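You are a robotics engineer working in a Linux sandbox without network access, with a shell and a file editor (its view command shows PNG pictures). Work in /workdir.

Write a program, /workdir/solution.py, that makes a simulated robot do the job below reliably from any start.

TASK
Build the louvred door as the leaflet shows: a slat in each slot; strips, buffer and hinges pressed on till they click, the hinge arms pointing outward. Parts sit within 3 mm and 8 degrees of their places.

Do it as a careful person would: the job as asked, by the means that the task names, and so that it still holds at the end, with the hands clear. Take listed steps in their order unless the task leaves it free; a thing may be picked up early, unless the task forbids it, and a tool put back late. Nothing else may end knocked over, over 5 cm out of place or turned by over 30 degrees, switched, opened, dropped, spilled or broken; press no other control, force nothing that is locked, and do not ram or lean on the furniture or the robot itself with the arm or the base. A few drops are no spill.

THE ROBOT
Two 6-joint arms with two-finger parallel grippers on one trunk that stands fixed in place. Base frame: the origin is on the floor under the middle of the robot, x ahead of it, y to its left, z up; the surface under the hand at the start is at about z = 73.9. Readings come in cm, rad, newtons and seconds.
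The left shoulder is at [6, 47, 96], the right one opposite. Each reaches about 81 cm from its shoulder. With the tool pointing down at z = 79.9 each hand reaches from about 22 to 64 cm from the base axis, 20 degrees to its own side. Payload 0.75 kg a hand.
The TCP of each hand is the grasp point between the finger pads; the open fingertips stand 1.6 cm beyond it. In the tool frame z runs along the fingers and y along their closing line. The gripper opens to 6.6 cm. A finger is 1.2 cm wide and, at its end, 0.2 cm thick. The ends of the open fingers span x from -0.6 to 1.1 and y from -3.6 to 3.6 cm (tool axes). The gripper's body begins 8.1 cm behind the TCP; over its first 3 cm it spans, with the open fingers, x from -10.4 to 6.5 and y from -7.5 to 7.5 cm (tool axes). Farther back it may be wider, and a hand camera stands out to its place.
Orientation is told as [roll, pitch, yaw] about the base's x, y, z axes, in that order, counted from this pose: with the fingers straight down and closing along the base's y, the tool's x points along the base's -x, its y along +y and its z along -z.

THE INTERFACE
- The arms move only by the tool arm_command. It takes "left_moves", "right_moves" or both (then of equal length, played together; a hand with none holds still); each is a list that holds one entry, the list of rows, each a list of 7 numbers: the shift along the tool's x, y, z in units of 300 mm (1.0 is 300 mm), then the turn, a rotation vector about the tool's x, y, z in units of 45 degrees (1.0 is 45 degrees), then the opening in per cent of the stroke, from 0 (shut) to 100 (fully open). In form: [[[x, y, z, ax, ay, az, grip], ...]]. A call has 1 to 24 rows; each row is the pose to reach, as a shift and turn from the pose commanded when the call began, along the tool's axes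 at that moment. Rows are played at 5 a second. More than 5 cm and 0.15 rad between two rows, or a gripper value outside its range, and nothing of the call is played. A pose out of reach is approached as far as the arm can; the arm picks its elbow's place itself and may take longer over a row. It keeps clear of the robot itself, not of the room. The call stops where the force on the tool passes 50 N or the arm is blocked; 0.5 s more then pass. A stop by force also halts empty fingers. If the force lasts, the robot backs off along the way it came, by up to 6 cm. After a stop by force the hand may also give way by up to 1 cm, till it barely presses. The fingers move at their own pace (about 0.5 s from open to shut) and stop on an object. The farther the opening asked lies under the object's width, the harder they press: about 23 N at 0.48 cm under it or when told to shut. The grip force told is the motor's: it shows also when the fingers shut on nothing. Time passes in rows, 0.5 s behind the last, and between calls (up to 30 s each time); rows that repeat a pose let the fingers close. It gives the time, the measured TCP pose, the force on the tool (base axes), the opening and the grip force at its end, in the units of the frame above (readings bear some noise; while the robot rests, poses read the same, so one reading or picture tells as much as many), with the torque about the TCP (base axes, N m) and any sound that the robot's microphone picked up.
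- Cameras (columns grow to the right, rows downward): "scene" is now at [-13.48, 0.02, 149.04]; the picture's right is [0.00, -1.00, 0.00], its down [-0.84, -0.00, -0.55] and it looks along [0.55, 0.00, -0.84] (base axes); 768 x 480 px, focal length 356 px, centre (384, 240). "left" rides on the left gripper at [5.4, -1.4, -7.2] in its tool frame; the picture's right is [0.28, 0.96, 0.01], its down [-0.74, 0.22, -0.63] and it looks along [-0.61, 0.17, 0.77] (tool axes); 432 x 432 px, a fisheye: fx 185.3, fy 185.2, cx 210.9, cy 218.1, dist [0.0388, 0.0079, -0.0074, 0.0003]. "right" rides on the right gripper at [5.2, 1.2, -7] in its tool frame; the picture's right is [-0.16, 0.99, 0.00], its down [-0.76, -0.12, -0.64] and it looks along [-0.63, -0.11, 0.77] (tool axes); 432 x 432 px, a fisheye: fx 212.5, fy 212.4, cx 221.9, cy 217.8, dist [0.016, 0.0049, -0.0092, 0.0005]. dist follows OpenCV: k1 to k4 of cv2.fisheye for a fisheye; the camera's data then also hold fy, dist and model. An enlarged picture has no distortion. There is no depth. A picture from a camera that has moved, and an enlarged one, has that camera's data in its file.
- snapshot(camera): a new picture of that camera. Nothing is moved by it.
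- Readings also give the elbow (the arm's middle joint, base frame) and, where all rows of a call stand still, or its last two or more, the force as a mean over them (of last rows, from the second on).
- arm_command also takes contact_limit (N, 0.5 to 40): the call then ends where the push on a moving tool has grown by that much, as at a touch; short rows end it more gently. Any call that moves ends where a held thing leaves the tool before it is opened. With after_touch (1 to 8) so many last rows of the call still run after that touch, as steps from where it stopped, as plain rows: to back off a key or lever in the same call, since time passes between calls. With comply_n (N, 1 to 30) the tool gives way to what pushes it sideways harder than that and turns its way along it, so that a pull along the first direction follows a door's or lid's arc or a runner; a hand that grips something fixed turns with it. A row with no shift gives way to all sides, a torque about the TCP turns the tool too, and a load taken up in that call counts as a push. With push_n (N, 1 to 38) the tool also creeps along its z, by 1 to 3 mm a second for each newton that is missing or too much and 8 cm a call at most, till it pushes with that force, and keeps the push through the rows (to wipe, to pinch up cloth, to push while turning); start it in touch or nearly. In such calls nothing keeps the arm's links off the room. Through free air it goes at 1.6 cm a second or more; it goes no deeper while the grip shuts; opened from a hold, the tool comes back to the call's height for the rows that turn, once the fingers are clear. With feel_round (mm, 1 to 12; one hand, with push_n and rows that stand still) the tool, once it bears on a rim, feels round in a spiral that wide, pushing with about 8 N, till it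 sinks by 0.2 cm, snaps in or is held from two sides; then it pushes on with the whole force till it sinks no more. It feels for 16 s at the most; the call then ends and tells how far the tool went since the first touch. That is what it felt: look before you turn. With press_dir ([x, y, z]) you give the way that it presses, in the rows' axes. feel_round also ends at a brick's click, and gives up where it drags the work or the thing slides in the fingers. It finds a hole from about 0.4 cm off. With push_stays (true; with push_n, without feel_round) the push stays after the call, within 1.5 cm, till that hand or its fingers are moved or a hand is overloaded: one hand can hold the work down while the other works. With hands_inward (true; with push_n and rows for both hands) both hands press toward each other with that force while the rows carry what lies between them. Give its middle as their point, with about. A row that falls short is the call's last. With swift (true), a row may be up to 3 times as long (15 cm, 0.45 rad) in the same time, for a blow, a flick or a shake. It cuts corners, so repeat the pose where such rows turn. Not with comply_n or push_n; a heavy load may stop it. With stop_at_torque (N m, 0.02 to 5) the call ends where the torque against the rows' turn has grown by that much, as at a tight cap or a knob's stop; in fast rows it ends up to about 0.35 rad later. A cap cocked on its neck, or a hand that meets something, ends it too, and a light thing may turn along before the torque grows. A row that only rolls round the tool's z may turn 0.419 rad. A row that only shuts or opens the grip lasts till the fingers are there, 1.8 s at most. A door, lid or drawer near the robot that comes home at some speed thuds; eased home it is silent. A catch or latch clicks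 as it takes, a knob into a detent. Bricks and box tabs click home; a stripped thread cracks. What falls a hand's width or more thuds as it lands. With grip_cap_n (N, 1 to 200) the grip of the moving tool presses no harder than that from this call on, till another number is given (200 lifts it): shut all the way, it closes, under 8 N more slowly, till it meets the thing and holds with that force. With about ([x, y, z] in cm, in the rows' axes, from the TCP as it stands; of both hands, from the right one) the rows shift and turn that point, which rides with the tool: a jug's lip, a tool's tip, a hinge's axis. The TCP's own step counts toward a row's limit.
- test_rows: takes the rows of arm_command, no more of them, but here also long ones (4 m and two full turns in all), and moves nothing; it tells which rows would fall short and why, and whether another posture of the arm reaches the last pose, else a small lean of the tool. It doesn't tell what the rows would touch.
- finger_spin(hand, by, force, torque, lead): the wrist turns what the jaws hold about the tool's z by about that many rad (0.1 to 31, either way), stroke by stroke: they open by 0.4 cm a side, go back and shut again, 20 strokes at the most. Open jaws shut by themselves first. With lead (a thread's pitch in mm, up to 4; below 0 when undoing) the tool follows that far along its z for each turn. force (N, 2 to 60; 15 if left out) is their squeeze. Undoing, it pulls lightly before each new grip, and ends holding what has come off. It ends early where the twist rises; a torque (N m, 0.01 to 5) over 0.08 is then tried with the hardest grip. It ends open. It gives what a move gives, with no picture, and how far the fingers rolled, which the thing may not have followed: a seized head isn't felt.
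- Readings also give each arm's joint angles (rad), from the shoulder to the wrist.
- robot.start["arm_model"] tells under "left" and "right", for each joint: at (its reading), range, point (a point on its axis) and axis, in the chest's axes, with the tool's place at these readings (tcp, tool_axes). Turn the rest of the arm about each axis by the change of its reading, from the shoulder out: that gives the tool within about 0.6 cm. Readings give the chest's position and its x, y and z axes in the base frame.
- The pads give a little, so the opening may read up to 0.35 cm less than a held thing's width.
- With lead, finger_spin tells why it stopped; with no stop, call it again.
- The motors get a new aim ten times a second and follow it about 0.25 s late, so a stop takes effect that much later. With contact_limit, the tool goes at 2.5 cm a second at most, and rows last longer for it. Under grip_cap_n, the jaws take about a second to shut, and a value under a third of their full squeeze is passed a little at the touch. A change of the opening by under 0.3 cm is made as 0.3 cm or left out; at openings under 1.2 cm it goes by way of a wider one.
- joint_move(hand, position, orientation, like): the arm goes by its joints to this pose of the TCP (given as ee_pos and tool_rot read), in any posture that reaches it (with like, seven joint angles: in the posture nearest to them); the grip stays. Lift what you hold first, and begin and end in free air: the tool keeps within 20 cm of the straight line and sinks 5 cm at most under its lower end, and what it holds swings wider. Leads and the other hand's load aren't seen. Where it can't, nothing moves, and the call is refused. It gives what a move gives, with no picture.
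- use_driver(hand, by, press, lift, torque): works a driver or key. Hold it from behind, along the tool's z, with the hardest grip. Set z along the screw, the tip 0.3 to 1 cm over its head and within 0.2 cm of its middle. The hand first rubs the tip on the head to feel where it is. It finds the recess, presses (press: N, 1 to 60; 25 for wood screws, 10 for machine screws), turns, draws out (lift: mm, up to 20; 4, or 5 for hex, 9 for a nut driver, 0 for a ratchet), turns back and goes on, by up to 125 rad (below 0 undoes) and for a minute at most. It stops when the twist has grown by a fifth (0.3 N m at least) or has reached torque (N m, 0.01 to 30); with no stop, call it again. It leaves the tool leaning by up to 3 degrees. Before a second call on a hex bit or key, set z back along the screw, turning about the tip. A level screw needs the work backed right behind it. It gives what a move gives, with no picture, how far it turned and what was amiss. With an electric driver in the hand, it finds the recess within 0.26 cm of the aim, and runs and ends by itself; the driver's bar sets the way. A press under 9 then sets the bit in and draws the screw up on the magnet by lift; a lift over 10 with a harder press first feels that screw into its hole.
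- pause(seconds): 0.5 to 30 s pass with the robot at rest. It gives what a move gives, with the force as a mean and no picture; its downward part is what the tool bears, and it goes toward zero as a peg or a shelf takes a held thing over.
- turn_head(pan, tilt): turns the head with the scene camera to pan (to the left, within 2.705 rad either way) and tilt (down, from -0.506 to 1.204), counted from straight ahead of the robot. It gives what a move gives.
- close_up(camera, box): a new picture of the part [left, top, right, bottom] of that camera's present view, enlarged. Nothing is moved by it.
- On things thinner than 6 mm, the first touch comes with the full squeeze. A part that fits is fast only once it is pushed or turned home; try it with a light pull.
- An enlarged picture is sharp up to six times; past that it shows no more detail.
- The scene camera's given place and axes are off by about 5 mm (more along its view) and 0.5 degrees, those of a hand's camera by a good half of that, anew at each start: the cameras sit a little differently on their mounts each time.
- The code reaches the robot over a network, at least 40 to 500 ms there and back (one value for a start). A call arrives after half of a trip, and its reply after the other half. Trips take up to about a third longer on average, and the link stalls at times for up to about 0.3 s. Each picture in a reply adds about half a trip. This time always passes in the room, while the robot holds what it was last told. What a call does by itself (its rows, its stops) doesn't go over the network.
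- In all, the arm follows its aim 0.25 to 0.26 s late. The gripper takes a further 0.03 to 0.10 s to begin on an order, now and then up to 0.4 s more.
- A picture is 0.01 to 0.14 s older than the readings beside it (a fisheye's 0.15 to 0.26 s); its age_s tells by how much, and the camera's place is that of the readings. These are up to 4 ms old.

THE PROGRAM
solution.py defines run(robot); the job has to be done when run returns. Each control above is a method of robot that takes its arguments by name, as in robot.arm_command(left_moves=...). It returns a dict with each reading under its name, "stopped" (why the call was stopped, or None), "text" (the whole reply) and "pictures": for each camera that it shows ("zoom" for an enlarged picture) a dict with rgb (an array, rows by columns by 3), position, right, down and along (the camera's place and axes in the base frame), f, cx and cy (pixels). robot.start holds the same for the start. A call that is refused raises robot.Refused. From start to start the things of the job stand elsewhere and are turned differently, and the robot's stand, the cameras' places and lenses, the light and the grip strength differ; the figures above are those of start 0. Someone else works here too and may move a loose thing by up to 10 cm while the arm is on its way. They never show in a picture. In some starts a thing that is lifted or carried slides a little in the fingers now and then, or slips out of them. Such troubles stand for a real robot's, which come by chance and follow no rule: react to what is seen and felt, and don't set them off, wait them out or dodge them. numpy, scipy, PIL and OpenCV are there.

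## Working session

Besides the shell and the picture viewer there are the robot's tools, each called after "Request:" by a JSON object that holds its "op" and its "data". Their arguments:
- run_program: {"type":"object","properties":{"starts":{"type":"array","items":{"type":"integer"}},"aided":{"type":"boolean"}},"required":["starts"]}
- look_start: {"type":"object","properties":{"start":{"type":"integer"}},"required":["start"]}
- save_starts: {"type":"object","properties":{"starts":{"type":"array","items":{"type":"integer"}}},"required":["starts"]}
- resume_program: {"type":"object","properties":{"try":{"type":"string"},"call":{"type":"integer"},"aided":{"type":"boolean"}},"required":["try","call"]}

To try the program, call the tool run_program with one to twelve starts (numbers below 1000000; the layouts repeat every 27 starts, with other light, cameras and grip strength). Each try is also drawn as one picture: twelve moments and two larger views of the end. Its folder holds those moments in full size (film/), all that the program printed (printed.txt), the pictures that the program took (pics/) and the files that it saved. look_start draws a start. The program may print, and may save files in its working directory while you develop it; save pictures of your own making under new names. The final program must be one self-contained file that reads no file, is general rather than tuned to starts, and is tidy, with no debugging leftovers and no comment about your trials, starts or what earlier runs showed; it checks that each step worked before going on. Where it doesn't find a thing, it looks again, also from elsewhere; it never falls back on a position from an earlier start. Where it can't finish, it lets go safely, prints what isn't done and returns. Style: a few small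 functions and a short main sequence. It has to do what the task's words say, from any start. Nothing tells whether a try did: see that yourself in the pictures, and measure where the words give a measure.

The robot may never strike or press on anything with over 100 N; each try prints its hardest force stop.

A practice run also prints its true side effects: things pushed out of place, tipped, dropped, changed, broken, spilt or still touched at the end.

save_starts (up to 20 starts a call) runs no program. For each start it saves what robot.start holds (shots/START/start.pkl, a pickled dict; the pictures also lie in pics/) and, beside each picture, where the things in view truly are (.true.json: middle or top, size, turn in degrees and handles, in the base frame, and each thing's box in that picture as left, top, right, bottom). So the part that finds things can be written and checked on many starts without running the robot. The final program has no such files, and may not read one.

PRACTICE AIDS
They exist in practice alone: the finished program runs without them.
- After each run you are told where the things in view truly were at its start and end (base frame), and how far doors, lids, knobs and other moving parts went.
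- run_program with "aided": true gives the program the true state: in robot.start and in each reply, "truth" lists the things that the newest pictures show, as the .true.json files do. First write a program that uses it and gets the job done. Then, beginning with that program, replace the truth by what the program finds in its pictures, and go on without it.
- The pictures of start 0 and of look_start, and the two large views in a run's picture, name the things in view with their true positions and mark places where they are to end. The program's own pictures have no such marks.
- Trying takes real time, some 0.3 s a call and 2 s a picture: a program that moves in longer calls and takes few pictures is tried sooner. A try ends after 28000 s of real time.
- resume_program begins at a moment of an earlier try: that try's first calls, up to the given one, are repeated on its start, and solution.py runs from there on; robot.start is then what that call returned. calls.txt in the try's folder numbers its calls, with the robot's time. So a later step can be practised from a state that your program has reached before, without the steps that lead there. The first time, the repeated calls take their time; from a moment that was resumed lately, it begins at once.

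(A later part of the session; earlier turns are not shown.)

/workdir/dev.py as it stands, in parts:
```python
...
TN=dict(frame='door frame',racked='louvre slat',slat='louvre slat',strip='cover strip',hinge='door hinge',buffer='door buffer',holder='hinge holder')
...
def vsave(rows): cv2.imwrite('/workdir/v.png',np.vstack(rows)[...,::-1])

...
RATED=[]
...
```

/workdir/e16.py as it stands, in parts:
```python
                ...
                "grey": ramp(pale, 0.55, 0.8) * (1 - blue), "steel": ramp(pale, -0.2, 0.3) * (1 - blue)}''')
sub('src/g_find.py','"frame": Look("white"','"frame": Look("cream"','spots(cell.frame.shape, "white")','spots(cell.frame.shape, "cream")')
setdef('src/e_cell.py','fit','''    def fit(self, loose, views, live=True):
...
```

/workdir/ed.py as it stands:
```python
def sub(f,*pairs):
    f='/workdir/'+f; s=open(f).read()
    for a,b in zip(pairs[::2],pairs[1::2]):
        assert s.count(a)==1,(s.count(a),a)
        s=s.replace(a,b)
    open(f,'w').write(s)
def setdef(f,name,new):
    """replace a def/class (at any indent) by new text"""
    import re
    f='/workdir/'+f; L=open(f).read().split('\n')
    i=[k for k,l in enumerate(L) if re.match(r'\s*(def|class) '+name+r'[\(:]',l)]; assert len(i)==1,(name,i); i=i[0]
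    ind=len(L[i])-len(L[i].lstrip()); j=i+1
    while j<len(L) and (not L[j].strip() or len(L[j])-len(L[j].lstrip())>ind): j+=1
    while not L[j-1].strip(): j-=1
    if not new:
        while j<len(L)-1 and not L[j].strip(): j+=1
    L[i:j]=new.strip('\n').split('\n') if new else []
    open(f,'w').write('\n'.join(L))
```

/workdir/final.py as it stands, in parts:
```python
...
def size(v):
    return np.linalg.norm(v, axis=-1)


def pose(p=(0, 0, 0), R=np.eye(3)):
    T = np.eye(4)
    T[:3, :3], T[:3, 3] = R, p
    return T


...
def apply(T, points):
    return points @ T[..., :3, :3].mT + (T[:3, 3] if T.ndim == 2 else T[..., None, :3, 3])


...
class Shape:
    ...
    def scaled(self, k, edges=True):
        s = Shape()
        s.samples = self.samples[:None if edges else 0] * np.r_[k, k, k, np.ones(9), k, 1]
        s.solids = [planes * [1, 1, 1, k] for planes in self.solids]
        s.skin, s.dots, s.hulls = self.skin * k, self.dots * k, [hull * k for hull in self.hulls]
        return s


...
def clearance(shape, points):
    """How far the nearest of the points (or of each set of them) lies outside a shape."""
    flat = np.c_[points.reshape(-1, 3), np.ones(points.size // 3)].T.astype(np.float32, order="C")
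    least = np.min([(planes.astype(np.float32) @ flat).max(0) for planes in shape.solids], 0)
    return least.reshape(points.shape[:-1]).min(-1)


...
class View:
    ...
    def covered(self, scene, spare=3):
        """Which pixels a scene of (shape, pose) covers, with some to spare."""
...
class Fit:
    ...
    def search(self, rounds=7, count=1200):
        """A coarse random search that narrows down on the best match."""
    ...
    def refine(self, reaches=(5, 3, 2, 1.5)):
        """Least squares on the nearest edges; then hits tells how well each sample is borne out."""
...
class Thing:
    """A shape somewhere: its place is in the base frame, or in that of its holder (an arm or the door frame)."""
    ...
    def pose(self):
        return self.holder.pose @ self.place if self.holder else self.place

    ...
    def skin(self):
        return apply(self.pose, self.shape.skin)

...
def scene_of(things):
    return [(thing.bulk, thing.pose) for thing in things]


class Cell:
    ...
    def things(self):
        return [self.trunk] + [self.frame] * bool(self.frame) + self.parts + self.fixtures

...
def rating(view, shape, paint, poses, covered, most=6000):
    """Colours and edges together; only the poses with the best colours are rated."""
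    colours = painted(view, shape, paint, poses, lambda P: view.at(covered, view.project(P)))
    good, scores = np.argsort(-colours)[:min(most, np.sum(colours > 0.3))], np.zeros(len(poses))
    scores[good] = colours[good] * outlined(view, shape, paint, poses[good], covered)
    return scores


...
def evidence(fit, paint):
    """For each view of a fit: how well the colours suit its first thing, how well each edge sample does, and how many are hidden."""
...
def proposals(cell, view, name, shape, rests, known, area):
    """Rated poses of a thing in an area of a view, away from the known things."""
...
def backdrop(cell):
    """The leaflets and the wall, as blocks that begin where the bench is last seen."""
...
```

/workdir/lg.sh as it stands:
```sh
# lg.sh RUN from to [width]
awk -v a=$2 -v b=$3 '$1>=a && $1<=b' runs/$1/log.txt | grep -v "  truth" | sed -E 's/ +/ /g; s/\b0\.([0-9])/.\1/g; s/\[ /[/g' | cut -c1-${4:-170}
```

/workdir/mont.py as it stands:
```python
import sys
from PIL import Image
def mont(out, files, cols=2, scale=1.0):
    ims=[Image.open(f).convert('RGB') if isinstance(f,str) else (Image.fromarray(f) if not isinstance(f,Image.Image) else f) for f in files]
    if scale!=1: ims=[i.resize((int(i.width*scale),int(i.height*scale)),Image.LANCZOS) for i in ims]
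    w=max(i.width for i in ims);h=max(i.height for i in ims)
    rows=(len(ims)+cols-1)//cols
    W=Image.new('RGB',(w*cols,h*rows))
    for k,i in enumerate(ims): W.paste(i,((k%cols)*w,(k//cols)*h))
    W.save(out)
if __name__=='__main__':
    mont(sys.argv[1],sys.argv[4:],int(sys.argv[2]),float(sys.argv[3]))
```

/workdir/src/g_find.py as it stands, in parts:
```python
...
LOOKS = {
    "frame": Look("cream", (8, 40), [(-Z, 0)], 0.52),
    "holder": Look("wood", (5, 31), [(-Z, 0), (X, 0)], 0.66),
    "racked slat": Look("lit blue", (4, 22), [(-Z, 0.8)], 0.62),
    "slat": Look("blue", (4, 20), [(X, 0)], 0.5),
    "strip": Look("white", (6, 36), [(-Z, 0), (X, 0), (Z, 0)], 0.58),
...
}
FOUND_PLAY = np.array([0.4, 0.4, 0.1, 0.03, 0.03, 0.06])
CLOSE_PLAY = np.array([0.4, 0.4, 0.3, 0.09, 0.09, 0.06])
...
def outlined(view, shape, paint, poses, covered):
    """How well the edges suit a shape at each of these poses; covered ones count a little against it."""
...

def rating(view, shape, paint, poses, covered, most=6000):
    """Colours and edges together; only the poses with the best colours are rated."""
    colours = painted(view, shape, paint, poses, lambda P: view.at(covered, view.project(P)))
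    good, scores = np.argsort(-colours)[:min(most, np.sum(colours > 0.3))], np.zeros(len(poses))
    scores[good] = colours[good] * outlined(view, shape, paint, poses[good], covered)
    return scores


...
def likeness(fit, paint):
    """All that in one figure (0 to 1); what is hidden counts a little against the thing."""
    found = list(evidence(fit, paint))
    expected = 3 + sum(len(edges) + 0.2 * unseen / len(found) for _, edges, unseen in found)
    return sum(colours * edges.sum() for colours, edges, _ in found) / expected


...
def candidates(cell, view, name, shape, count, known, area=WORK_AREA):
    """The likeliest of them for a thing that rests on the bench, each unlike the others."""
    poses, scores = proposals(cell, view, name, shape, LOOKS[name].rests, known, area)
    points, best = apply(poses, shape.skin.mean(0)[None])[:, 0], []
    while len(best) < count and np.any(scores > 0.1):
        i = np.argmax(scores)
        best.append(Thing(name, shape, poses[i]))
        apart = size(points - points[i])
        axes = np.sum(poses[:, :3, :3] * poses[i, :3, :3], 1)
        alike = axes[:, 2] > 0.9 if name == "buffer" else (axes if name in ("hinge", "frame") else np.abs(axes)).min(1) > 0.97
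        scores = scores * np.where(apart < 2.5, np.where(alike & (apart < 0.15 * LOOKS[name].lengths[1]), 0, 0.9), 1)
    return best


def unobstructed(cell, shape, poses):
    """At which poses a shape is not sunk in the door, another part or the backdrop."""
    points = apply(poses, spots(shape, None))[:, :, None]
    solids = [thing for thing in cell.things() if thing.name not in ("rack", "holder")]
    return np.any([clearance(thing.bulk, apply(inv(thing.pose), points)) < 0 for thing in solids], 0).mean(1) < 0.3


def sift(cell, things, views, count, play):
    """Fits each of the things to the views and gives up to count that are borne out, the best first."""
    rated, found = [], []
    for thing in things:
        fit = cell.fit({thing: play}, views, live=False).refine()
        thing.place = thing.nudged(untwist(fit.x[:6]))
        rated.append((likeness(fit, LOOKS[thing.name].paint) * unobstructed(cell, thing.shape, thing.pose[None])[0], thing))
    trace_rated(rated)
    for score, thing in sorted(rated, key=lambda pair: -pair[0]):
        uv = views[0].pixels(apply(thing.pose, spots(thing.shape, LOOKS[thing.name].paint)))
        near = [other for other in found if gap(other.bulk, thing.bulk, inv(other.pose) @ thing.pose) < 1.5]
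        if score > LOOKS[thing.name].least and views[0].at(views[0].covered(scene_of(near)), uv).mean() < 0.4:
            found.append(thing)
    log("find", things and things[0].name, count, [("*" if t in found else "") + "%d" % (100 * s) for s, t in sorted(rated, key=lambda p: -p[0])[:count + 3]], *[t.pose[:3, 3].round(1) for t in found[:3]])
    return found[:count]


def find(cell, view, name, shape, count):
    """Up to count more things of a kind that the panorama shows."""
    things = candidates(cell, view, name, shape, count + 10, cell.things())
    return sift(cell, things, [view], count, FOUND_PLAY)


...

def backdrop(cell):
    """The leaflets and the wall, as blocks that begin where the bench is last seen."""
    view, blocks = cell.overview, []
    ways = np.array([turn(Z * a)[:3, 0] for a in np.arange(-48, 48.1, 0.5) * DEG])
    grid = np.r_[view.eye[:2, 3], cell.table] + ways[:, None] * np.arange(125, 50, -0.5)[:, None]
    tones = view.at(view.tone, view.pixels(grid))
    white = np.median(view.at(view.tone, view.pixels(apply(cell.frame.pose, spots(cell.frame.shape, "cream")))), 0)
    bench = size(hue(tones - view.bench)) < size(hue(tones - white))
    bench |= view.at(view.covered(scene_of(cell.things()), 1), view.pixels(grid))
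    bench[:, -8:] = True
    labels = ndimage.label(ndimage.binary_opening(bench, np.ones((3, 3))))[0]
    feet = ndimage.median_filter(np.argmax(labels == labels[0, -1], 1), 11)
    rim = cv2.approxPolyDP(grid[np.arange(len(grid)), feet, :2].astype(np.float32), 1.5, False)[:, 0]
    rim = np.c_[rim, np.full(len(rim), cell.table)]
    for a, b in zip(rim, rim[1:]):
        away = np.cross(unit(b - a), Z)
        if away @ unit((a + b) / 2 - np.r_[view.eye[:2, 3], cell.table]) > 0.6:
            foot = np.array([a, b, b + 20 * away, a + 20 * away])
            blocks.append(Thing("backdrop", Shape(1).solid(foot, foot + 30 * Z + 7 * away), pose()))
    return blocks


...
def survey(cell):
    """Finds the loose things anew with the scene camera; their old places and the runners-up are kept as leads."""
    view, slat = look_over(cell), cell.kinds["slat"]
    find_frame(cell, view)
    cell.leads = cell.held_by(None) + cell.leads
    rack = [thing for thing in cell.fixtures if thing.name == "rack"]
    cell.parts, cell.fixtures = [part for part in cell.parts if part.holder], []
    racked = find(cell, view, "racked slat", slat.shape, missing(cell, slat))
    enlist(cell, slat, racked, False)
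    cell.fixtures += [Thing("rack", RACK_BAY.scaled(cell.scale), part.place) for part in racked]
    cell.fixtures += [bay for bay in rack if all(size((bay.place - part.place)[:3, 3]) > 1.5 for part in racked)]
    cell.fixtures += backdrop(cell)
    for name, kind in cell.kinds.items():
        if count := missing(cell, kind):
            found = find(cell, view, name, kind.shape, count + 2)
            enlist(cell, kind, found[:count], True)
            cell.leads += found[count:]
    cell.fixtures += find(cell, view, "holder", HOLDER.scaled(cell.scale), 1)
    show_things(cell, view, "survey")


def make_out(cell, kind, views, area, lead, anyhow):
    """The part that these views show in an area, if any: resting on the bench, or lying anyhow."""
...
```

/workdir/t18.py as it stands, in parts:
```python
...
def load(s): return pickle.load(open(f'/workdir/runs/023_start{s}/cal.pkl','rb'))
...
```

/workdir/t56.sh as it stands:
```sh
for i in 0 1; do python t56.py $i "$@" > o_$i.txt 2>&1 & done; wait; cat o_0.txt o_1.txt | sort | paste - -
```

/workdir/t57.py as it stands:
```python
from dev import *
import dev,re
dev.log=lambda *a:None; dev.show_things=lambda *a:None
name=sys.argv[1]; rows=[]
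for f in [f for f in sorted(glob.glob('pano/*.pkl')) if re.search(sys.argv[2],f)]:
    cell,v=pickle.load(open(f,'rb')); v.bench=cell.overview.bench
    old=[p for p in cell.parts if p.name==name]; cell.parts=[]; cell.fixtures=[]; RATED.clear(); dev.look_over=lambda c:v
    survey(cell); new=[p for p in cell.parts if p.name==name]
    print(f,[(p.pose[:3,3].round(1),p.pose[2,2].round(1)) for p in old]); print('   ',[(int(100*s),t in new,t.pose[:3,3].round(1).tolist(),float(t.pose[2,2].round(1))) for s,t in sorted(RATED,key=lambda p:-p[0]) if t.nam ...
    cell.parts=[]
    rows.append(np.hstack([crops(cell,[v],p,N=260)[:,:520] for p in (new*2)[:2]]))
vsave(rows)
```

View /workdir/v.png

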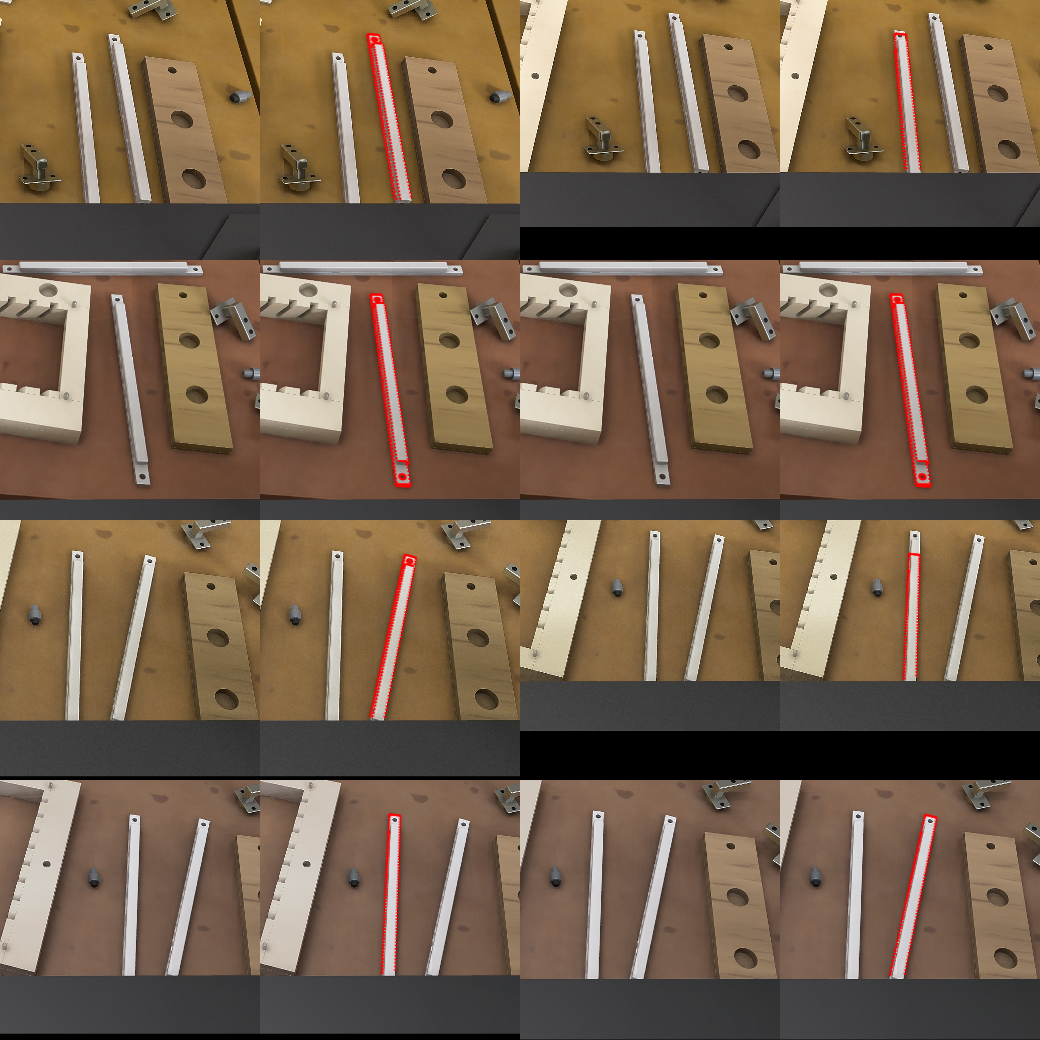

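```bash
cd /workdir && cat t48.py; python - <<'E'
import json,glob
for s in range(20):
    T=json.load(open(glob.glob(f'/workdir/shots/{s}/pics/*scene.true.json')[0]))['things']
    print(s,[(t['name'][-6:],t['tilt']) for t in T if t['name'] in('cover strip','door hinge','door buffer')])
E
```

```text
"""lists the stored hunts with the true loose parts in their areas"""
from dev import *
def cases():
    for f in sorted(glob.glob('runs/03*/k*about.pkl')):
        cell,views,name,area=pickle.load(open(f,'rb'))[:4]
        if np.ptp(area[:,0])!=32 and abs(np.ptp(area[:,0])-32)>.01: continue
        known=[p.skin.mean(0) for p in cell.parts if p.kind.name==name]
        tr=[t for t in cell.truth if t['name']==TN[name] and all(size(k-t['centre'])>1.3 for k in known) and np.all(np.clip(t['centre'][:2],*area)==t['centre'][:2])]
        yield f,cell,views,name,area,tr
if __name__=='__main__':
    for f,cell,views,name,area,tr in cases():
        d=size(area.mean(0)-cell.frame.pose[:2,3])
        print(f[5:-10],name,'d%d'%d,[(apply(inv(cell.frame.pose),np.array(t['centre'])).round(1).tolist(),t['tilt']) for t in tr])
0 [(' strip', 0), (' strip', 0), (' hinge', 38), (' hinge', 0), ('buffer', 91)]
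1 [(' strip', 0), (' strip', 0), (' hinge', 0), (' hinge', 38), ('buffer', 91)]
2 [(' strip', 0), (' strip', 0), (' hinge', 0), (' hinge', 42), ('buffer', 91)]
3 [(' strip', 0), (' strip', 0), (' hinge', 0), (' hinge', 0), ('buffer', 91)]
4 [(' strip', 0), (' strip', 0), (' hinge', 0), (' hinge', 0), ('buffer', 91)]
5 [(' strip', 0), (' strip', 0), (' hinge', 0), (' hinge', 0), ('buffer', 91)]
6 [(' strip', 0), (' strip', 0), (' hinge', 42), (' hinge', 0), ('buffer', 91)]
7 [(' strip', 0), (' strip', 0), (' hinge', 0), (' hinge', 0), ('buffer', 91)]
8 [(' strip', 0), (' strip', 0), (' hinge', 0), (' hinge', 42), ('buffer', 91)]
9 [(' strip', 0), (' strip', 0), (' hinge', 38), (' hinge', 0), ('buffer', 91)]
10 [(' strip', 0), (' strip', 0), (' hinge', 0), (' hinge', 0), ('buffer', 91)]
11 [(' strip', 0), (' strip', 0), (' hinge', 0), (' hinge', 0), ('buffer', 91)]
12 [(' strip', 0), (' strip', 0), (' hinge', 45), (' hinge', 0), ('buffer', 91)]
13 [(' strip', 0), (' strip', 0), (' hinge', 0), (' hinge', 0), ('buffer', 91)]
14 [(' strip', 0), (' strip', 0), (' hinge', 0), (' hinge', 0), ('buffer', 91)]
15 [(' strip', 0), (' strip', 0), (' hinge', 38), (' hinge', 0), ('buffer', 91)]
16 [(' strip', 0), (' strip', 0), (' hinge', 0), (' hinge', 38), ('buffer', 91)]
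17 [(' strip', 0), (' strip', 0), (' hinge', 0), (' hinge', 0), ('buffer', 103)]
18 [(' strip', 0), (' strip', 0), (' hinge', 38), (' hinge', 38), ('buffer', 91)]
19 [(' strip', 0), (' strip', 0), (' hinge', 0), (' hinge', 0), ('buffer', 91)]
```

```bash
cd /workdir && cat > e17.py <<'E'
from ed import *
sub('src/g_find.py','''        scores = scores * np.where(apart < 2.5, np.where(alike & (apart < 0.15 * LOOKS[name].lengths[1]), 0, 0.9), 1)
''','''        overlaps = (apart < 2.5) | (clearance(shape, apply(inv(poses[i]), points)[:, None]) < 1)
        scores = scores * np.where(alike & (apart < min(2.5, 0.15 * LOOKS[name].lengths[1])), 0, 1 - 0.1 * overlaps)
''','''        rated.append((likeness(fit, LOOKS[thing.name].paint) * unobstructed(cell, thing.shape, thing.pose[None])[0], thing))
''','''        plausible = unobstructed(cell, thing.shape, thing.pose[None])[0] * (UPSIDE_DOWN if thing.pose[2, 2] < -0.7 else 1)
        rated.append((plausible * likeness(fit, LOOKS[thing.name].paint), thing))
''','FOUND_PLAY = ','UPSIDE_DOWN = 0.88\nFOUND_PLAY = ')
E
python e17.py
cat > t58.py <<'E'
"""close-look benchmark: t58.py half [regex]"""
from dev import *
import dev,re
dev.log=lambda *a:None; n=0
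for f in sorted(glob.glob('runs/03*/k*about.pkl')):
    D=pickle.load(open(f,'rb'))
    if len(D)<5: continue
    cell,views,name,area,lead=D
    if abs(np.ptp(area[:,0])-32)<.01 or (len(sys.argv)>2 and not re.search(sys.argv[2],f+name)) or not cell.truth: continue
    n+=1
    if n%2!=int(sys.argv[1]): continue
    known=[p.skin.mean(0) for p in cell.parts if p.kind.name==name]
    tr=[t for t in cell.truth if t['name']==TN[name] and all(size(k-t['centre'])>1.3 for k in known)]
    R=RATED; R.clear(); t0=time.time(); found=make_out(cell,cell.kinds[name],views,area,lead,False)
    def err(t): return min([size(apply(t.pose,(t.shape.skin.min(0)+t.shape.skin.max(0))/2)-u['centre']) for u in tr],default=99)
    print(f[5:8]+f[14:-10],name,'%d/%d'%tuple(100*max([s for s,t in R if (err(t)<1.3)==k],default=0) for k in (True,False)),'ok %.1f up%.1f'%(err(found[0]),found[0].pose[2,2]) if found and err(found[0])<1.3 else 'WRONG' if found else 'MISS' if tr else 'none',flush=True)
E
echo 'for i in 0 1; do python t58.py $i "$@" > o_$i.txt 2>&1 & done; wait; cat o_0.txt o_1.txt | sort -k2,2 -k1,1 | paste - - -' > t58.sh; time sh t58.sh; sh t56.sh '45|27|30|84|98|41'
```

```text
03340/k0904 buffer 73/0 ok 0.3 up-0.0	03341/k0771 buffer 68/0 ok 0.2 up-0.0	03362/k0952 buffer 56/0 ok 0.4 up-0.0
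03367/k1093 buffer 75/0 ok 0.3 up-0.0	03384/k1071 buffer 74/8 ok 0.4 up-0.0	03384/k1118 buffer 72/7 ok 0.4 up-0.0
03387/k0995 buffer 77/0 ok 0.7 up-0.0	03393/k1075 buffer 81/0 ok 0.4 up-0.0	03396/k1031 buffer 69/0 ok 0.4 up-0.0
03398/k1017 buffer 47/0 ok 0.4 up-0.2	03340/k0789 hinge 72/38 ok 0.3 up1.0	03340/k0846 hinge 63/20 ok 0.4 up1.0
03341/k0654 hinge 72/29 ok 0.4 up1.0	03341/k0712 hinge 71/26 ok 0.4 up1.0	03362/k0801 hinge 66/30 ok 0.4 up0.8
03362/k0881 hinge 43/41 MISS	03367/k0812 hinge 74/43 ok 0.5 up1.0	03367/k0964 hinge 67/27 ok 0.5 up1.0
03384/k0904 hinge 73/22 ok 0.6 up1.0	03384/k0988 hinge 73/34 ok 0.5 up1.0	03387/k0787 hinge 32/39 MISS
03387/k0796 hinge 63/23 ok 0.8 up0.8	03387/k0909 hinge 66/37 ok 0.8 up0.8	03387/k0936 hinge 71/42 ok 0.9 up0.8
03393/k0887 hinge 74/28 ok 0.3 up0.8	03393/k0912 hinge 73/28 ok 0.4 up0.8	03393/k1013 hinge 72/25 ok 0.5 up1.0
03396/k0686 hinge 75/31 ok 0.4 up0.8	03396/k0921 hinge 0/48 MISS	03396/k0979 hinge 75/25 ok 0.5 up1.0
03398/k0879 hinge 73/23 ok 0.2 up1.0	03398/k0961 hinge 72/24 ok 0.3 up1.0	03340/k0662 strip 82/51 ok 0.4 up1.0
03340/k0677 strip 80/51 ok 0.4 up1.0	03340/k0732 strip 83/53 ok 0.3 up1.0	03341/k0491 strip 76/52 ok 0.3 up1.0
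03341/k0573 strip 82/44 ok 0.2 up1.0	03341/k0597 strip 81/57 ok 0.3 up1.0	03362/k0664 strip 85/50 ok 0.3 up1.0
03362/k0720 strip 87/49 ok 0.3 up1.0	03367/k0652 strip 87/52 ok 0.4 up1.0	03367/k0727 strip 85/49 ok 0.4 up1.0
03384/k0738 strip 77/59 ok 0.5 up1.0	03384/k0800 strip 80/60 ok 0.5 up1.0	03387/k0673 strip 86/46 ok 0.6 up1.0
03387/k0729 strip 79/53 ok 0.8 up1.0	03391/k0710 strip 78/44 ok 0.4 up1.0	03391/k0718 strip 79/41 ok 0.3 up1.0
03391/k0734 strip 78/44 ok 0.4 up1.0	03391/k0742 strip 78/50 ok 0.4 up1.0	03391/k0771 strip 80/44 ok 0.4 up1.0
03391/k0787 strip 77/51 ok 0.3 up1.0	03393/k0529 strip 80/54 ok 0.4 up1.0	03393/k0560 strip 79/52 ok 0.3 up1.0
03393/k0643 strip 72/50 ok 0.4 up1.0	03396/k0524 strip 75/54 ok 0.3 up1.0	03396/k0581 strip 84/49 ok 0.4 up1.0
03398/k0713 strip 81/56 ok 0.4 up1.0	03398/k0773 strip 80/45 ok 0.3 up1.0	03398/k0797 strip 77/53 ok 0.3 up1.0
02841 s 81,75/53 h 71,70/47 b 47/23	02845 s 76,59/56 !1/2 h 70,69/40 b 62/27
03127 s 74/52 !1/2 h 74,71/40 b 76/42	03130 s 74,74/64 h 77,64/39 b 72/30
03341 s 80,78/55 h 73,73/44 b 60/44	03384 s 76,74/63 h 70,67/44 b 65/28
03398 s 72,58/53 h 73,64/35 b /31	
real	3m2.770s
user	5m33.111s
sys	0m2.872s
```

```bash
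cd /workdir && python t57.py strip '028_start45|031_start27|033_start98'
```

```text
pano/028_start45.pkl [(array([ 31.6, -33.9,  72.9]), np.float64(1.0)), (array([ 35.3, -40.8,  72.9]), np.float64(1.0))]
    [(76, True, [35.3, -40.8, 72.9], 1.0), (59, True, [30.3, -33.5, 74.5], -1.0), (58, False, [27.4, -33.0, 74.5], -1.0), (56, False, [24.5, -32.5, 74.5], -1.0), (55, False, [32.4, -40.2, 74.6], -1.0), (54, False, [29.2, -39.7, 74.5], -1.0)]
pano/031_start27.pkl [(array([ 60.9, -25.4,  74. ]), np.float64(1.0)), (array([ 39.7, -25.7,  74. ]), np.float64(1.0))]
    [(74, True, [39.7, -25.7, 74.0], 1.0), (52, False, [32.1, -25.0, 75.6], -1.0), (49, False, [36.2, -25.3, 75.6], -1.0), (48, False, [29.5, -24.8, 75.6], -1.0), (43, False, [76.8, -34.2, 75.6], -1.0), (42, False, [43.4, -25.8, 75.6], -1.0)]
pano/033_start98.pkl [(array([ 41.4, -18.4,  73.5]), np.float64(1.0)), (array([ 39.8, -22.4,  73.5]), np.float64(1.0))]
    [(82, True, [39.8, -22.4, 73.5], 1.0), (72, True, [41.4, -18.4, 73.5], 1.0), (54, False, [72.0, -22.5, 75.0], -1.0), (53, False, [46.9, -18.1, 75.1], -1.0), (53, False, [33.8, -22.3, 75.1], -1.0), (51, False, [49.6, -18.1, 75.0], -1.0)]
```

View /workdir/v.png

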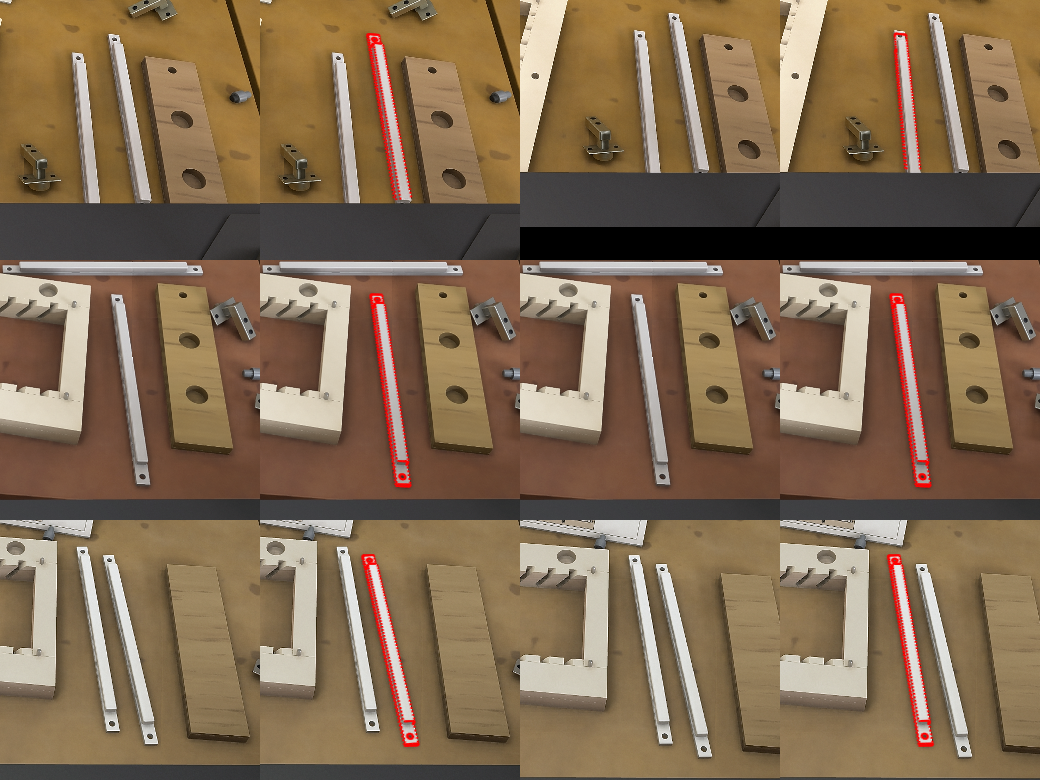

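```bash
cd /workdir && cat > t59.py <<'E'
from dev import *
import dev
dev.log=lambda *a:None
cell,v=pickle.load(open('pano/031_start27.pkl','rb')); v.bench=cell.overview.bench
old=[p for p in cell.parts if p.name=='strip']; print([apply(f.pose,f.shape.skin)[:,:2].min(0) for f in cell.fixtures if f.name=='backdrop'])
cell.parts=[p for p in cell.parts if p.name=='racked slat']; cell.fixtures=[]; cell.fixtures=backdrop(cell)
k=cell.kinds['strip']
poses,scores=proposals(cell,v,'strip',k.shape,LOOKS['strip'].rests,cell.things(),WORK_AREA)
for o in old:
    m=size(poses[:,:3,3]-o.pose[:3,3])<1; print(o.pose[:3,3],m.sum(),scores[m].max(initial=0),scores.max(),rating(v,k.shape,'white',o.pose[None],v.covered(scene_of(cell.things()))),unobstructed(cell,k.shape,o.pose[None]))
    f=cell.fit({o:FOUND_PLAY},[v],live=False).refine(); print(likeness(f,'white'),[(c,e.mean(),len(e),u) for c,e,u in evidence(f,'white')])
im=v.rgb.copy(); m=v.covered(scene_of(cell.things())); im[m]=im[m]*[1,.7,.7]
vsave([cv2.resize(im,None,fx=.55,fy=.55)])
E
python t59.py
```

```text
[array([  70.269, -110.983]), array([ 86.457, -77.756]), array([ 59.447, -32.223]), array([ 64.49 , -27.023]), array([94.927, 10.625]), array([85.797, 56.9  ]), array([77.116, 76.247]), array([69.23 , 77.436]), array([57.89 , 78.041])]
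[ 60.916 -25.385  73.994] 7 0.21314209910331033 0.7493280294892827 [0.705] [ True]
0.879734661519213 [(np.float64(0.9953594184889358), np.float32(0.90202445), 311, np.int64(17))]
[ 39.691 -25.706  73.975] 26 0.7493280294892827 0.7493280294892827 [0.818] [ True]
0.8433074026396781 [(np.float64(1.0), np.float32(0.8510442), 327, np.int64(0))]
```

View /workdir/v.png

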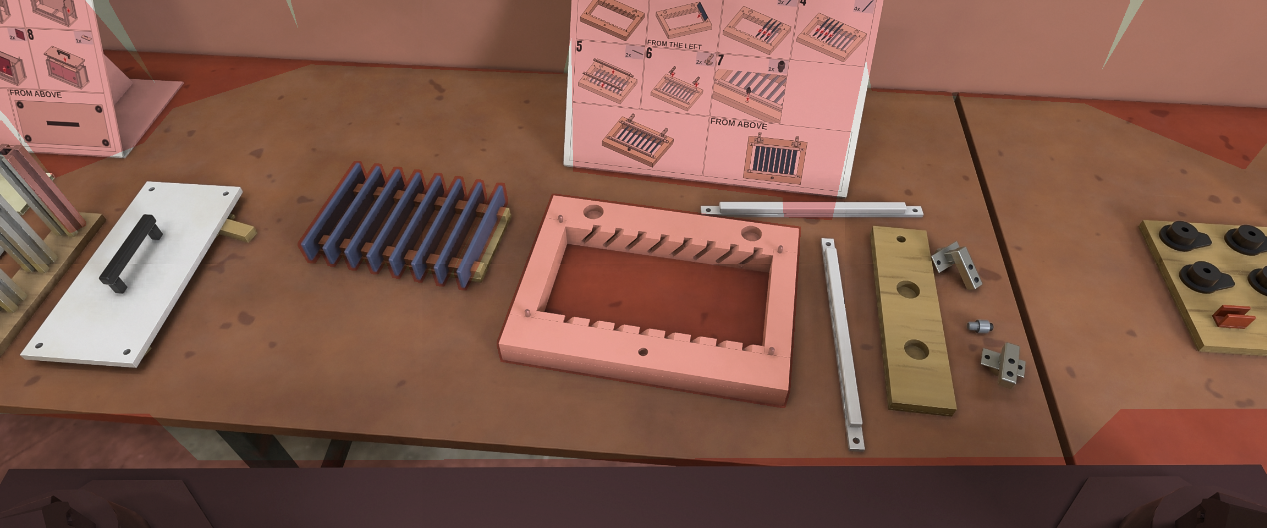

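```bash
cd /workdir && cat > e18.py <<'E'
from ed import *
sub('src/g_find.py','''def backdrop(cell):
    """The leaflets and the wall, as blocks that begin where the bench is last seen."""''','''def backdrop(cell, recess=0):
    """The leaflets and the wall, as blocks that begin where the bench is last seen, or that much behind."""''',
'foot = np.array([a, b, b + 20 * away, a + 20 * away])','foot = np.array([a, b, b + 20 * away, a + 20 * away]) + recess * away',
'''    cell.fixtures += [Thing("rack", RACK_BAY.scaled(cell.scale), part.place) for part in racked]
    cell.fixtures += [bay for bay in rack if all(size((bay.place - part.place)[:3, 3]) > 1.5 for part in racked)]
    cell.fixtures += backdrop(cell)
''','''    rack = [bay for bay in rack if all(size((bay.place - part.place)[:3, 3]) > 1.5 for part in racked)]
    rack += [Thing("rack", RACK_BAY.scaled(cell.scale), part.place) for part in racked]
    cell.fixtures = rack + backdrop(cell, 5)
''','''    cell.fixtures += find(cell, view, "holder", HOLDER.scaled(cell.scale), 1)
''','''    cell.fixtures = rack + backdrop(cell) + find(cell, view, "holder", HOLDER.scaled(cell.scale), 1)
''','''    scores[good] = colours[good] * outlined(view, shape, paint, poses[good], covered)
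    return scores
''','''    scores[good] = colours[good] * outlined(view, shape, paint, poses[good], covered)
    return scores * upright(poses)
''','''def rating(view''','''def upright(poses):
    """A little less than 1 for poses that are upside down, as these are rare."""
    return np.where(poses[..., 2, 2] < -0.7, 0.85, 1)


def rating(view''','UPSIDE_DOWN = 0.88\n','','(UPSIDE_DOWN if thing.pose[2, 2] < -0.7 else 1)','upright(thing.pose)')
E
python e18.py; sh t56.sh
```

```text
02828 s 84,82/41 h 73,60/41 b 44/27	02829 s 85,73/31 h 72,56/36 b 44/24
02833 s 90,82/32 h 76,63/36 b 77/27	02835 s 85,83/41 h 72,53/45 b 63/25
02836 s 85,85/28 h 70,61/36 b 75/31	02837 s 83,76/45 h 63,63/47 b /30 !0/1
02839 s 83,81/42 h 68,64/43 b 68/21	02841 s 87,74/50 h 72,70/50 b 46/28
02844 s 81,81/48 h 76,63/39 b 35/29	02845 s 76,73/56 h 70,69/36 b 62/28
03127 s 86,74/50 h 74,71/44 b 76/28	03130 s 74,72/62 h 77,70/48 b 72/32
03131 s 89,83/40 h 78,65/44 b 36/34	03132 s 84,82/29 h 69,68/43 b 36/25
03134 s 88,80/48 h 65,64/46 b 61/31	03138 s 81,81/40 h 77,73/39 b 65/29
03232 s 84,82/32 h 68,66/37 b 35/23	03242 s 80,75/27 h 78,65/44 b 67/33
03243 s 84,83/30 h 65,63/46 b 35/31 !0/1	03246 s 84,84/48 h 75,72/42 b 72/31
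03340 s 84,82/42 h 67,63/43 b 73/28	03341 s 84,80/53 h 73,73/43 b 60/44
03362 s 88,81/34 h 78,60/42 b 58/23	03367 s 79,66/36 h 72,61/45 b 76/33
03384 s 76,74/61 h 72,67/45 b 65/30	03387 s 87,84/34 h 77,64/44 b 83/30
03391 s 83,78/38 h 72,65/46 b 42/33 !0/1	03393 s 85,76/29 h 76,67/42 b 71/26
03396 s 82,82/35 h 80,63/51 b 75/24	03398 s 82,72/51 h 76,64/50 b 35/35
```

```bash
cd /workdir; grep -n "frame \[\|make room\|FAILED\|=====" runs/033_start96/log.txt | sed -E 's/ +/ /g' | cut -c1-170; sh lg.sh 033_start96 686 900 170
```

```text
1: 10 frame [0.42, 0.44, 0.45, 0.55, 0.72, 0.87] 0.95 [42.49 0.474 76.96 -0. -0. -2.997]
19: 59 frame [0.4, 0.45, 0.53, 0.72, 0.87] 0.97 [43.946 0.982 76.366 -0. -0. -2.993]
25: 59 ===== slat 0
48: 107 ===== slat 1
83: 181 ===== slat 2
106: 232 ===== slat 3
129: 283 ===== slat 4
164: 361 ===== slat 5
187: 411 ===== slat 6
210: 461 ===== slat 7
233: 513 ===== strip 8
258: 570 ===== strip 9
305: 674 ===== hinge 10
343: 781 FAILED no hand can press the hinge
345: 792 frame [0.37, 0.4, 0.46, 0.65, 0.7] 0.97 [44.008 0.847 76.411 0. 0.001 -2.994]
359: 827 FAILED the hinge is not between the right fingers
361: 838 frame [0.39, 0.41, 0.43, 0.46, 0.66, 0.71] 0.97 [44.041 0.852 76.366 -0. -0. -2.994]
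385: 865 make room 21.41 [19. 12. 11. 25. 19. 26. 25. 25. 15. 12. 16.]
389: 888 frame [0.37, 0.39, 0.42, 0.48, 0.66, 0.69] 0.97 [41.931 4.146 76.366 -0. -0. -2.711]
392: 894 FAILED the hinge is not where it should be
394: 904 frame [0.33, 0.36, 0.37, 0.5, 0.66, 0.69] 0.97 [41.931 4.147 76.366 -0. -0. -2.711]
425: 968 ===== hinge 11
450:1022 ===== buffer 12
463:1032 make room 21.51 [19. 19. 19. 11. 7. 22. 21. 21.]
467:1057 frame [0.4, 0.42, 0.68, 0.69, 0.7] 0.97 [44.336 0.61 76.366 -0. -0. -2.409]
 686 find hinge 1 ['*72', '72', '72', '70'] [27.4 -36.4 74.7]
 686 pick right w1.5 at [0. 0. 2.1] z[0. .7 -.7] x[-0. .7 .7] 12.51 0 [0. 0. 0.]
 691 look pick [.78] 155/202 151/189 w74 like .95 [0. 0. 0. 0. -0. 0.]
 695 err 0 [-.037 .085 .006 0. -.002 .001] 2.5
 696 closed 1.44 1.5
 700 look lifted [.71] 96/140 122/166 w69 like .92 [.05 -0. -.05 0. -.01 -0. ]
 700 bring inf 11.64 0
 700 swap w2.5 at [0. 0. -.6] z[0. 0. 1.] x[-1. 0. 0.]
 710 look meet [.7] 97/128 107/144 78/130 w61 like .9 [-.03 -.02 .06 -.02 -.07 -0. ]
 713 err 0 [.025 .19 -.086 -.001 -.001 .007] 1.82
 714 closed 2.37 2.5
 721 look taken [.73] 87/121 163/202 78/124 w64 like .9 [-.1 .02 .03 .03 -.04 -0. ]
 723 bring inf 7.34 -1
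 723 swap w1.5 at [0. 2.5 2.1] z[0. -.5 -.9] x[-0. -.9 .5]
 733 look meet [.67] 79/122 131/184 138/214 w62 like .81 [-.04 -.01 .06 -.01 .03 -.05]
 736 err 0 [-.192 -.043 -.106 -.003 -.001 .006] 1.53
 737 closed 1.44 1.5
 744 look taken [.7] 90/119 127/172 118/189 w63 like .85 [.16 -0. .04 -0. -.01 -0. ]
 745 bring 2.87 11.52 -1
 747 witness 137 5.18
 751 err 2.76 [.212 .131 .037 -.01 .006 -.01 ] .72
 756 look hover [.67] 125/195 119/173 109/158 w63 | 100/125 184/248 51/59 w68 like .84 [.02 0. -.03 0. -0. -0. ] [-.02 .01 .02 0. -0. -0. ]
 756 misfit 2.94 .25 [-.183 -.149 2.915 -.001 .011 .006]
 758 err 1.76 [.1 .187 -.045 -.002 -.002 -.003] .71
 763 look hover [.7] 133/186 121/172 103/151 w67 | 92/115 185/229 49/59 w73 like .84 [-0. 0. -0. -0. -0. -0.] [-.01 0. .02 0. 0. -0. ]
 763 misfit 1.85 .17 [-.14 -.068 1.836 .002 .002 .004]
 767 err 1.31 [-.006 .104 -.162 .001 -.004 -.008] .72
 768 rel .9 [-.046 .039 .924 -.001 .001 -.003] [2.4 1.1 2.7]
 769 rel .5 [.005 -.11 .659 -.001 -.002 .002] [-18. -9.4 2.9]
 770 rel .1 [-.016 -.088 .253 -.001 .001 0. ] [-5.7 -3.7 4. ]
 775 look in [.65] 98/148 115/171 72/116 w62 | 92/114 188/205 57/67 w79 like .81 [.02 0. -.03 -.01 -0. -0. ] [-0. .02 .01 0. -0. 0. ]
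 775 misfit .28 .05 [-.018 .024 .259 .004 .005 -.007]
 775 press 7.6 7.6 False [0. 0. 0.]
 776 press 15.96 11.72 False [-.027 -.164 -.22 ]
 777 press 22.8 21.56 False [.075 -.286 -.434]
 778 press 27.74 14.28 False [-.62 -1.151 -3.35 ]
 779 eased [14.6, 7.0, 7.4] [-.613 -1.129 -3.353]
 781 FAILED no hand can press the hinge
 792 frame [.37, .4, .46, .65, .7] .97 [44.008 .847 76.411 0. .001 -2.994]
 792 find racked slat 0 ['9', '6', '0']
 792 find hinge 4 ['*67', '37', '33', '30', '30', '29', '29'] [42.9 -43.6 74.2]
 792 find buffer 3 ['*74', '35', '29', '28', '26', '25'] [61.3 -35.3 73.9]
 792 find holder 1 ['*80', '61', '59', '57'] [43.3 -33.8 73.9]
 792 witness 347 6.35
 795 witness 121 6.18
 803 look seated [.68] 112/166 134/177 120/191 w63 | 138/175 175/228 88/121 w72 like .94 [-.02 .01 .19 -.02 -0. .14] [-.01 0. -0. 0. 0. -0. ]
 803 misfit .29 .67 [.008 -.011 .199 .02 -.002 .144]
 816 find hinge 1 ['*50', '48', '42', '27'] [53.5 -7.9 78.5]
 816 pick right w2.5 at [0. 0. -.6] z[-.5 0. .9] x[-.9 -0. -.5] 17.52 9 [-.188 .047 .136]
 822 look pick [.49] 59/117 0/0 w47 like .54 [.04 -.02 .05 0. .01 -.02]
 826 err 0 [-.005 -.083 .033 .005 -.005 .001] 1.7
 827 closed .0 2.5
 827 FAILED the hinge is not between the right fingers
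 838 frame [.39, .41, .43, .46, .66, .71] .97 [44.041 .852 76.366 -0. -0. -2.994]
 838 find racked slat 0 ['9', '6', '0']
 838 find hinge 4 ['*67', '35', '34', '33', '32', '30', '28'] [42.9 -43.6 74.2]
 838 find buffer 3 ['*74', '73', '25', '25', '21', '18'] [61.3 -35.3 73.9]
 838 find holder 1 ['*80', '57', '55', '53'] [43.3 -33.8 73.9]
 838 witness 355 6.31
 841 witness 122 6.89
 849 look seated [.67] 124/192 132/179 124/192 w64 | 158/187 293/369 88/123 w71 like .94 [-.06 0. .26 -.02 -0. .15] [-.05 -0. .02 0. -0. -0. ]
 849 misfit .32 .66 [.016 -.008 .235 .019 -.002 .145]
 863 find hinge 1 ['*54', '53', '53', '51'] [53.5 -7.8 78.6]
 863 pick right w1.5 at [0. 3.8 2.1] z[0. -.7 .7] x[-0. .7 .7] 21.41 32 [-.204 .027 .083]
 865 pick left w2.9 at [-14.5 0. -.5] z[0. .7 -.7] x[-0. .7 .7] 9.03 0 [0. 0. 0.]
 865 pick left w2.9 at [14.5 0. -.5] z[0. .3 -1. ] x[-0. -1. -.3] 1.19 0 [0. 0. 0.]
 865 pick right w2.5 at [0. 0. -.6] z[-.5 0. .9] x[.9 -0. .5] 19.41 10 [.29 -.074 -.013]
 865 pick right w2.5 at [0. 0. -.6] z[-.5 0. .9] x[.9 -0. .5] 11.89 4 [.222 -.096 -.115]
 865 pick right w2.5 at [0. 0. -.6] z[-.5 0. .9] x[-.9 -0. -.5] 11.05 3 [-.141 -.053 -.08 ]
 865 pick right w2.5 at [0. 0. -.6] z[-.5 0. .9] x[-.9 -0. -.5] 25.31 17 [-.239 -.111 -.196]
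 865 pick right w2.5 at [0. 0. -.6] z[-.5 0. .9] x[-.9 -0. -.5] 19.12 18 [-.243 .127 .357]
 865 pick right w1.5 at [0. 3.8 2.1] z[0. -.9 .5] x[-0. .5 .9] 25.69 12 [-.283 -.112 .026]
 865 pick right w1.5 at [0. 2.5 2.1] z[0. -1. -0.] x[-0. -0. 1.] 24.87 11 [-.275 .146 .046]
 865 pick right w1.5 at [0. 3.8 2.1] z[0. -1. .3] x[-0. -.3 -1. ] 25.37 9 [.199 -.124 .125]
 865 pick right w2.5 at [0. 0. -.6] z[-.5 0. .9] x[-.9 -0. -.5] 15.45 3 [-.12 .021 .165]
 865 pick right w2.5 at [0. 0. -.6] z[-.5 0. .9] x[-.9 -0. -.5] 12.21 0 [0. 0. 0.]
 865 pick right w2.5 at [0. 0. -.6] z[-.5 0. .9] x[-.9 -0. -.5] 15.58 7 [-.112 .018 -.084]
 865 make room 21.41 [19. 12. 11. 25. 19. 26. 25. 25. 15. 12. 16.]
 871 look pick [.79] 241/331 404/486 w72 like .65 [.03 0. .01 -0. 0. -0. ]
 875 err 0 [.071 -.161 .001 .008 .007 .006] .76
 876 closed 2.89 2.9
 888 frame [.37, .39, .42, .48, .66, .69] .97 [41.931 4.146 76.366 -0. -0. -2.711]
 888 pick right w2.5 at [0. 0. -.6] z[-.5 0. .9] x[-.9 -0. -.5] 12.26 7 [.075 .07 .051]
 894 look pick [.17] 20/116 0/0 w21 like .54 [-.08 -.05 -0. 0. 0. -0. ]
 894 FAILED the hinge is not where it should be
```

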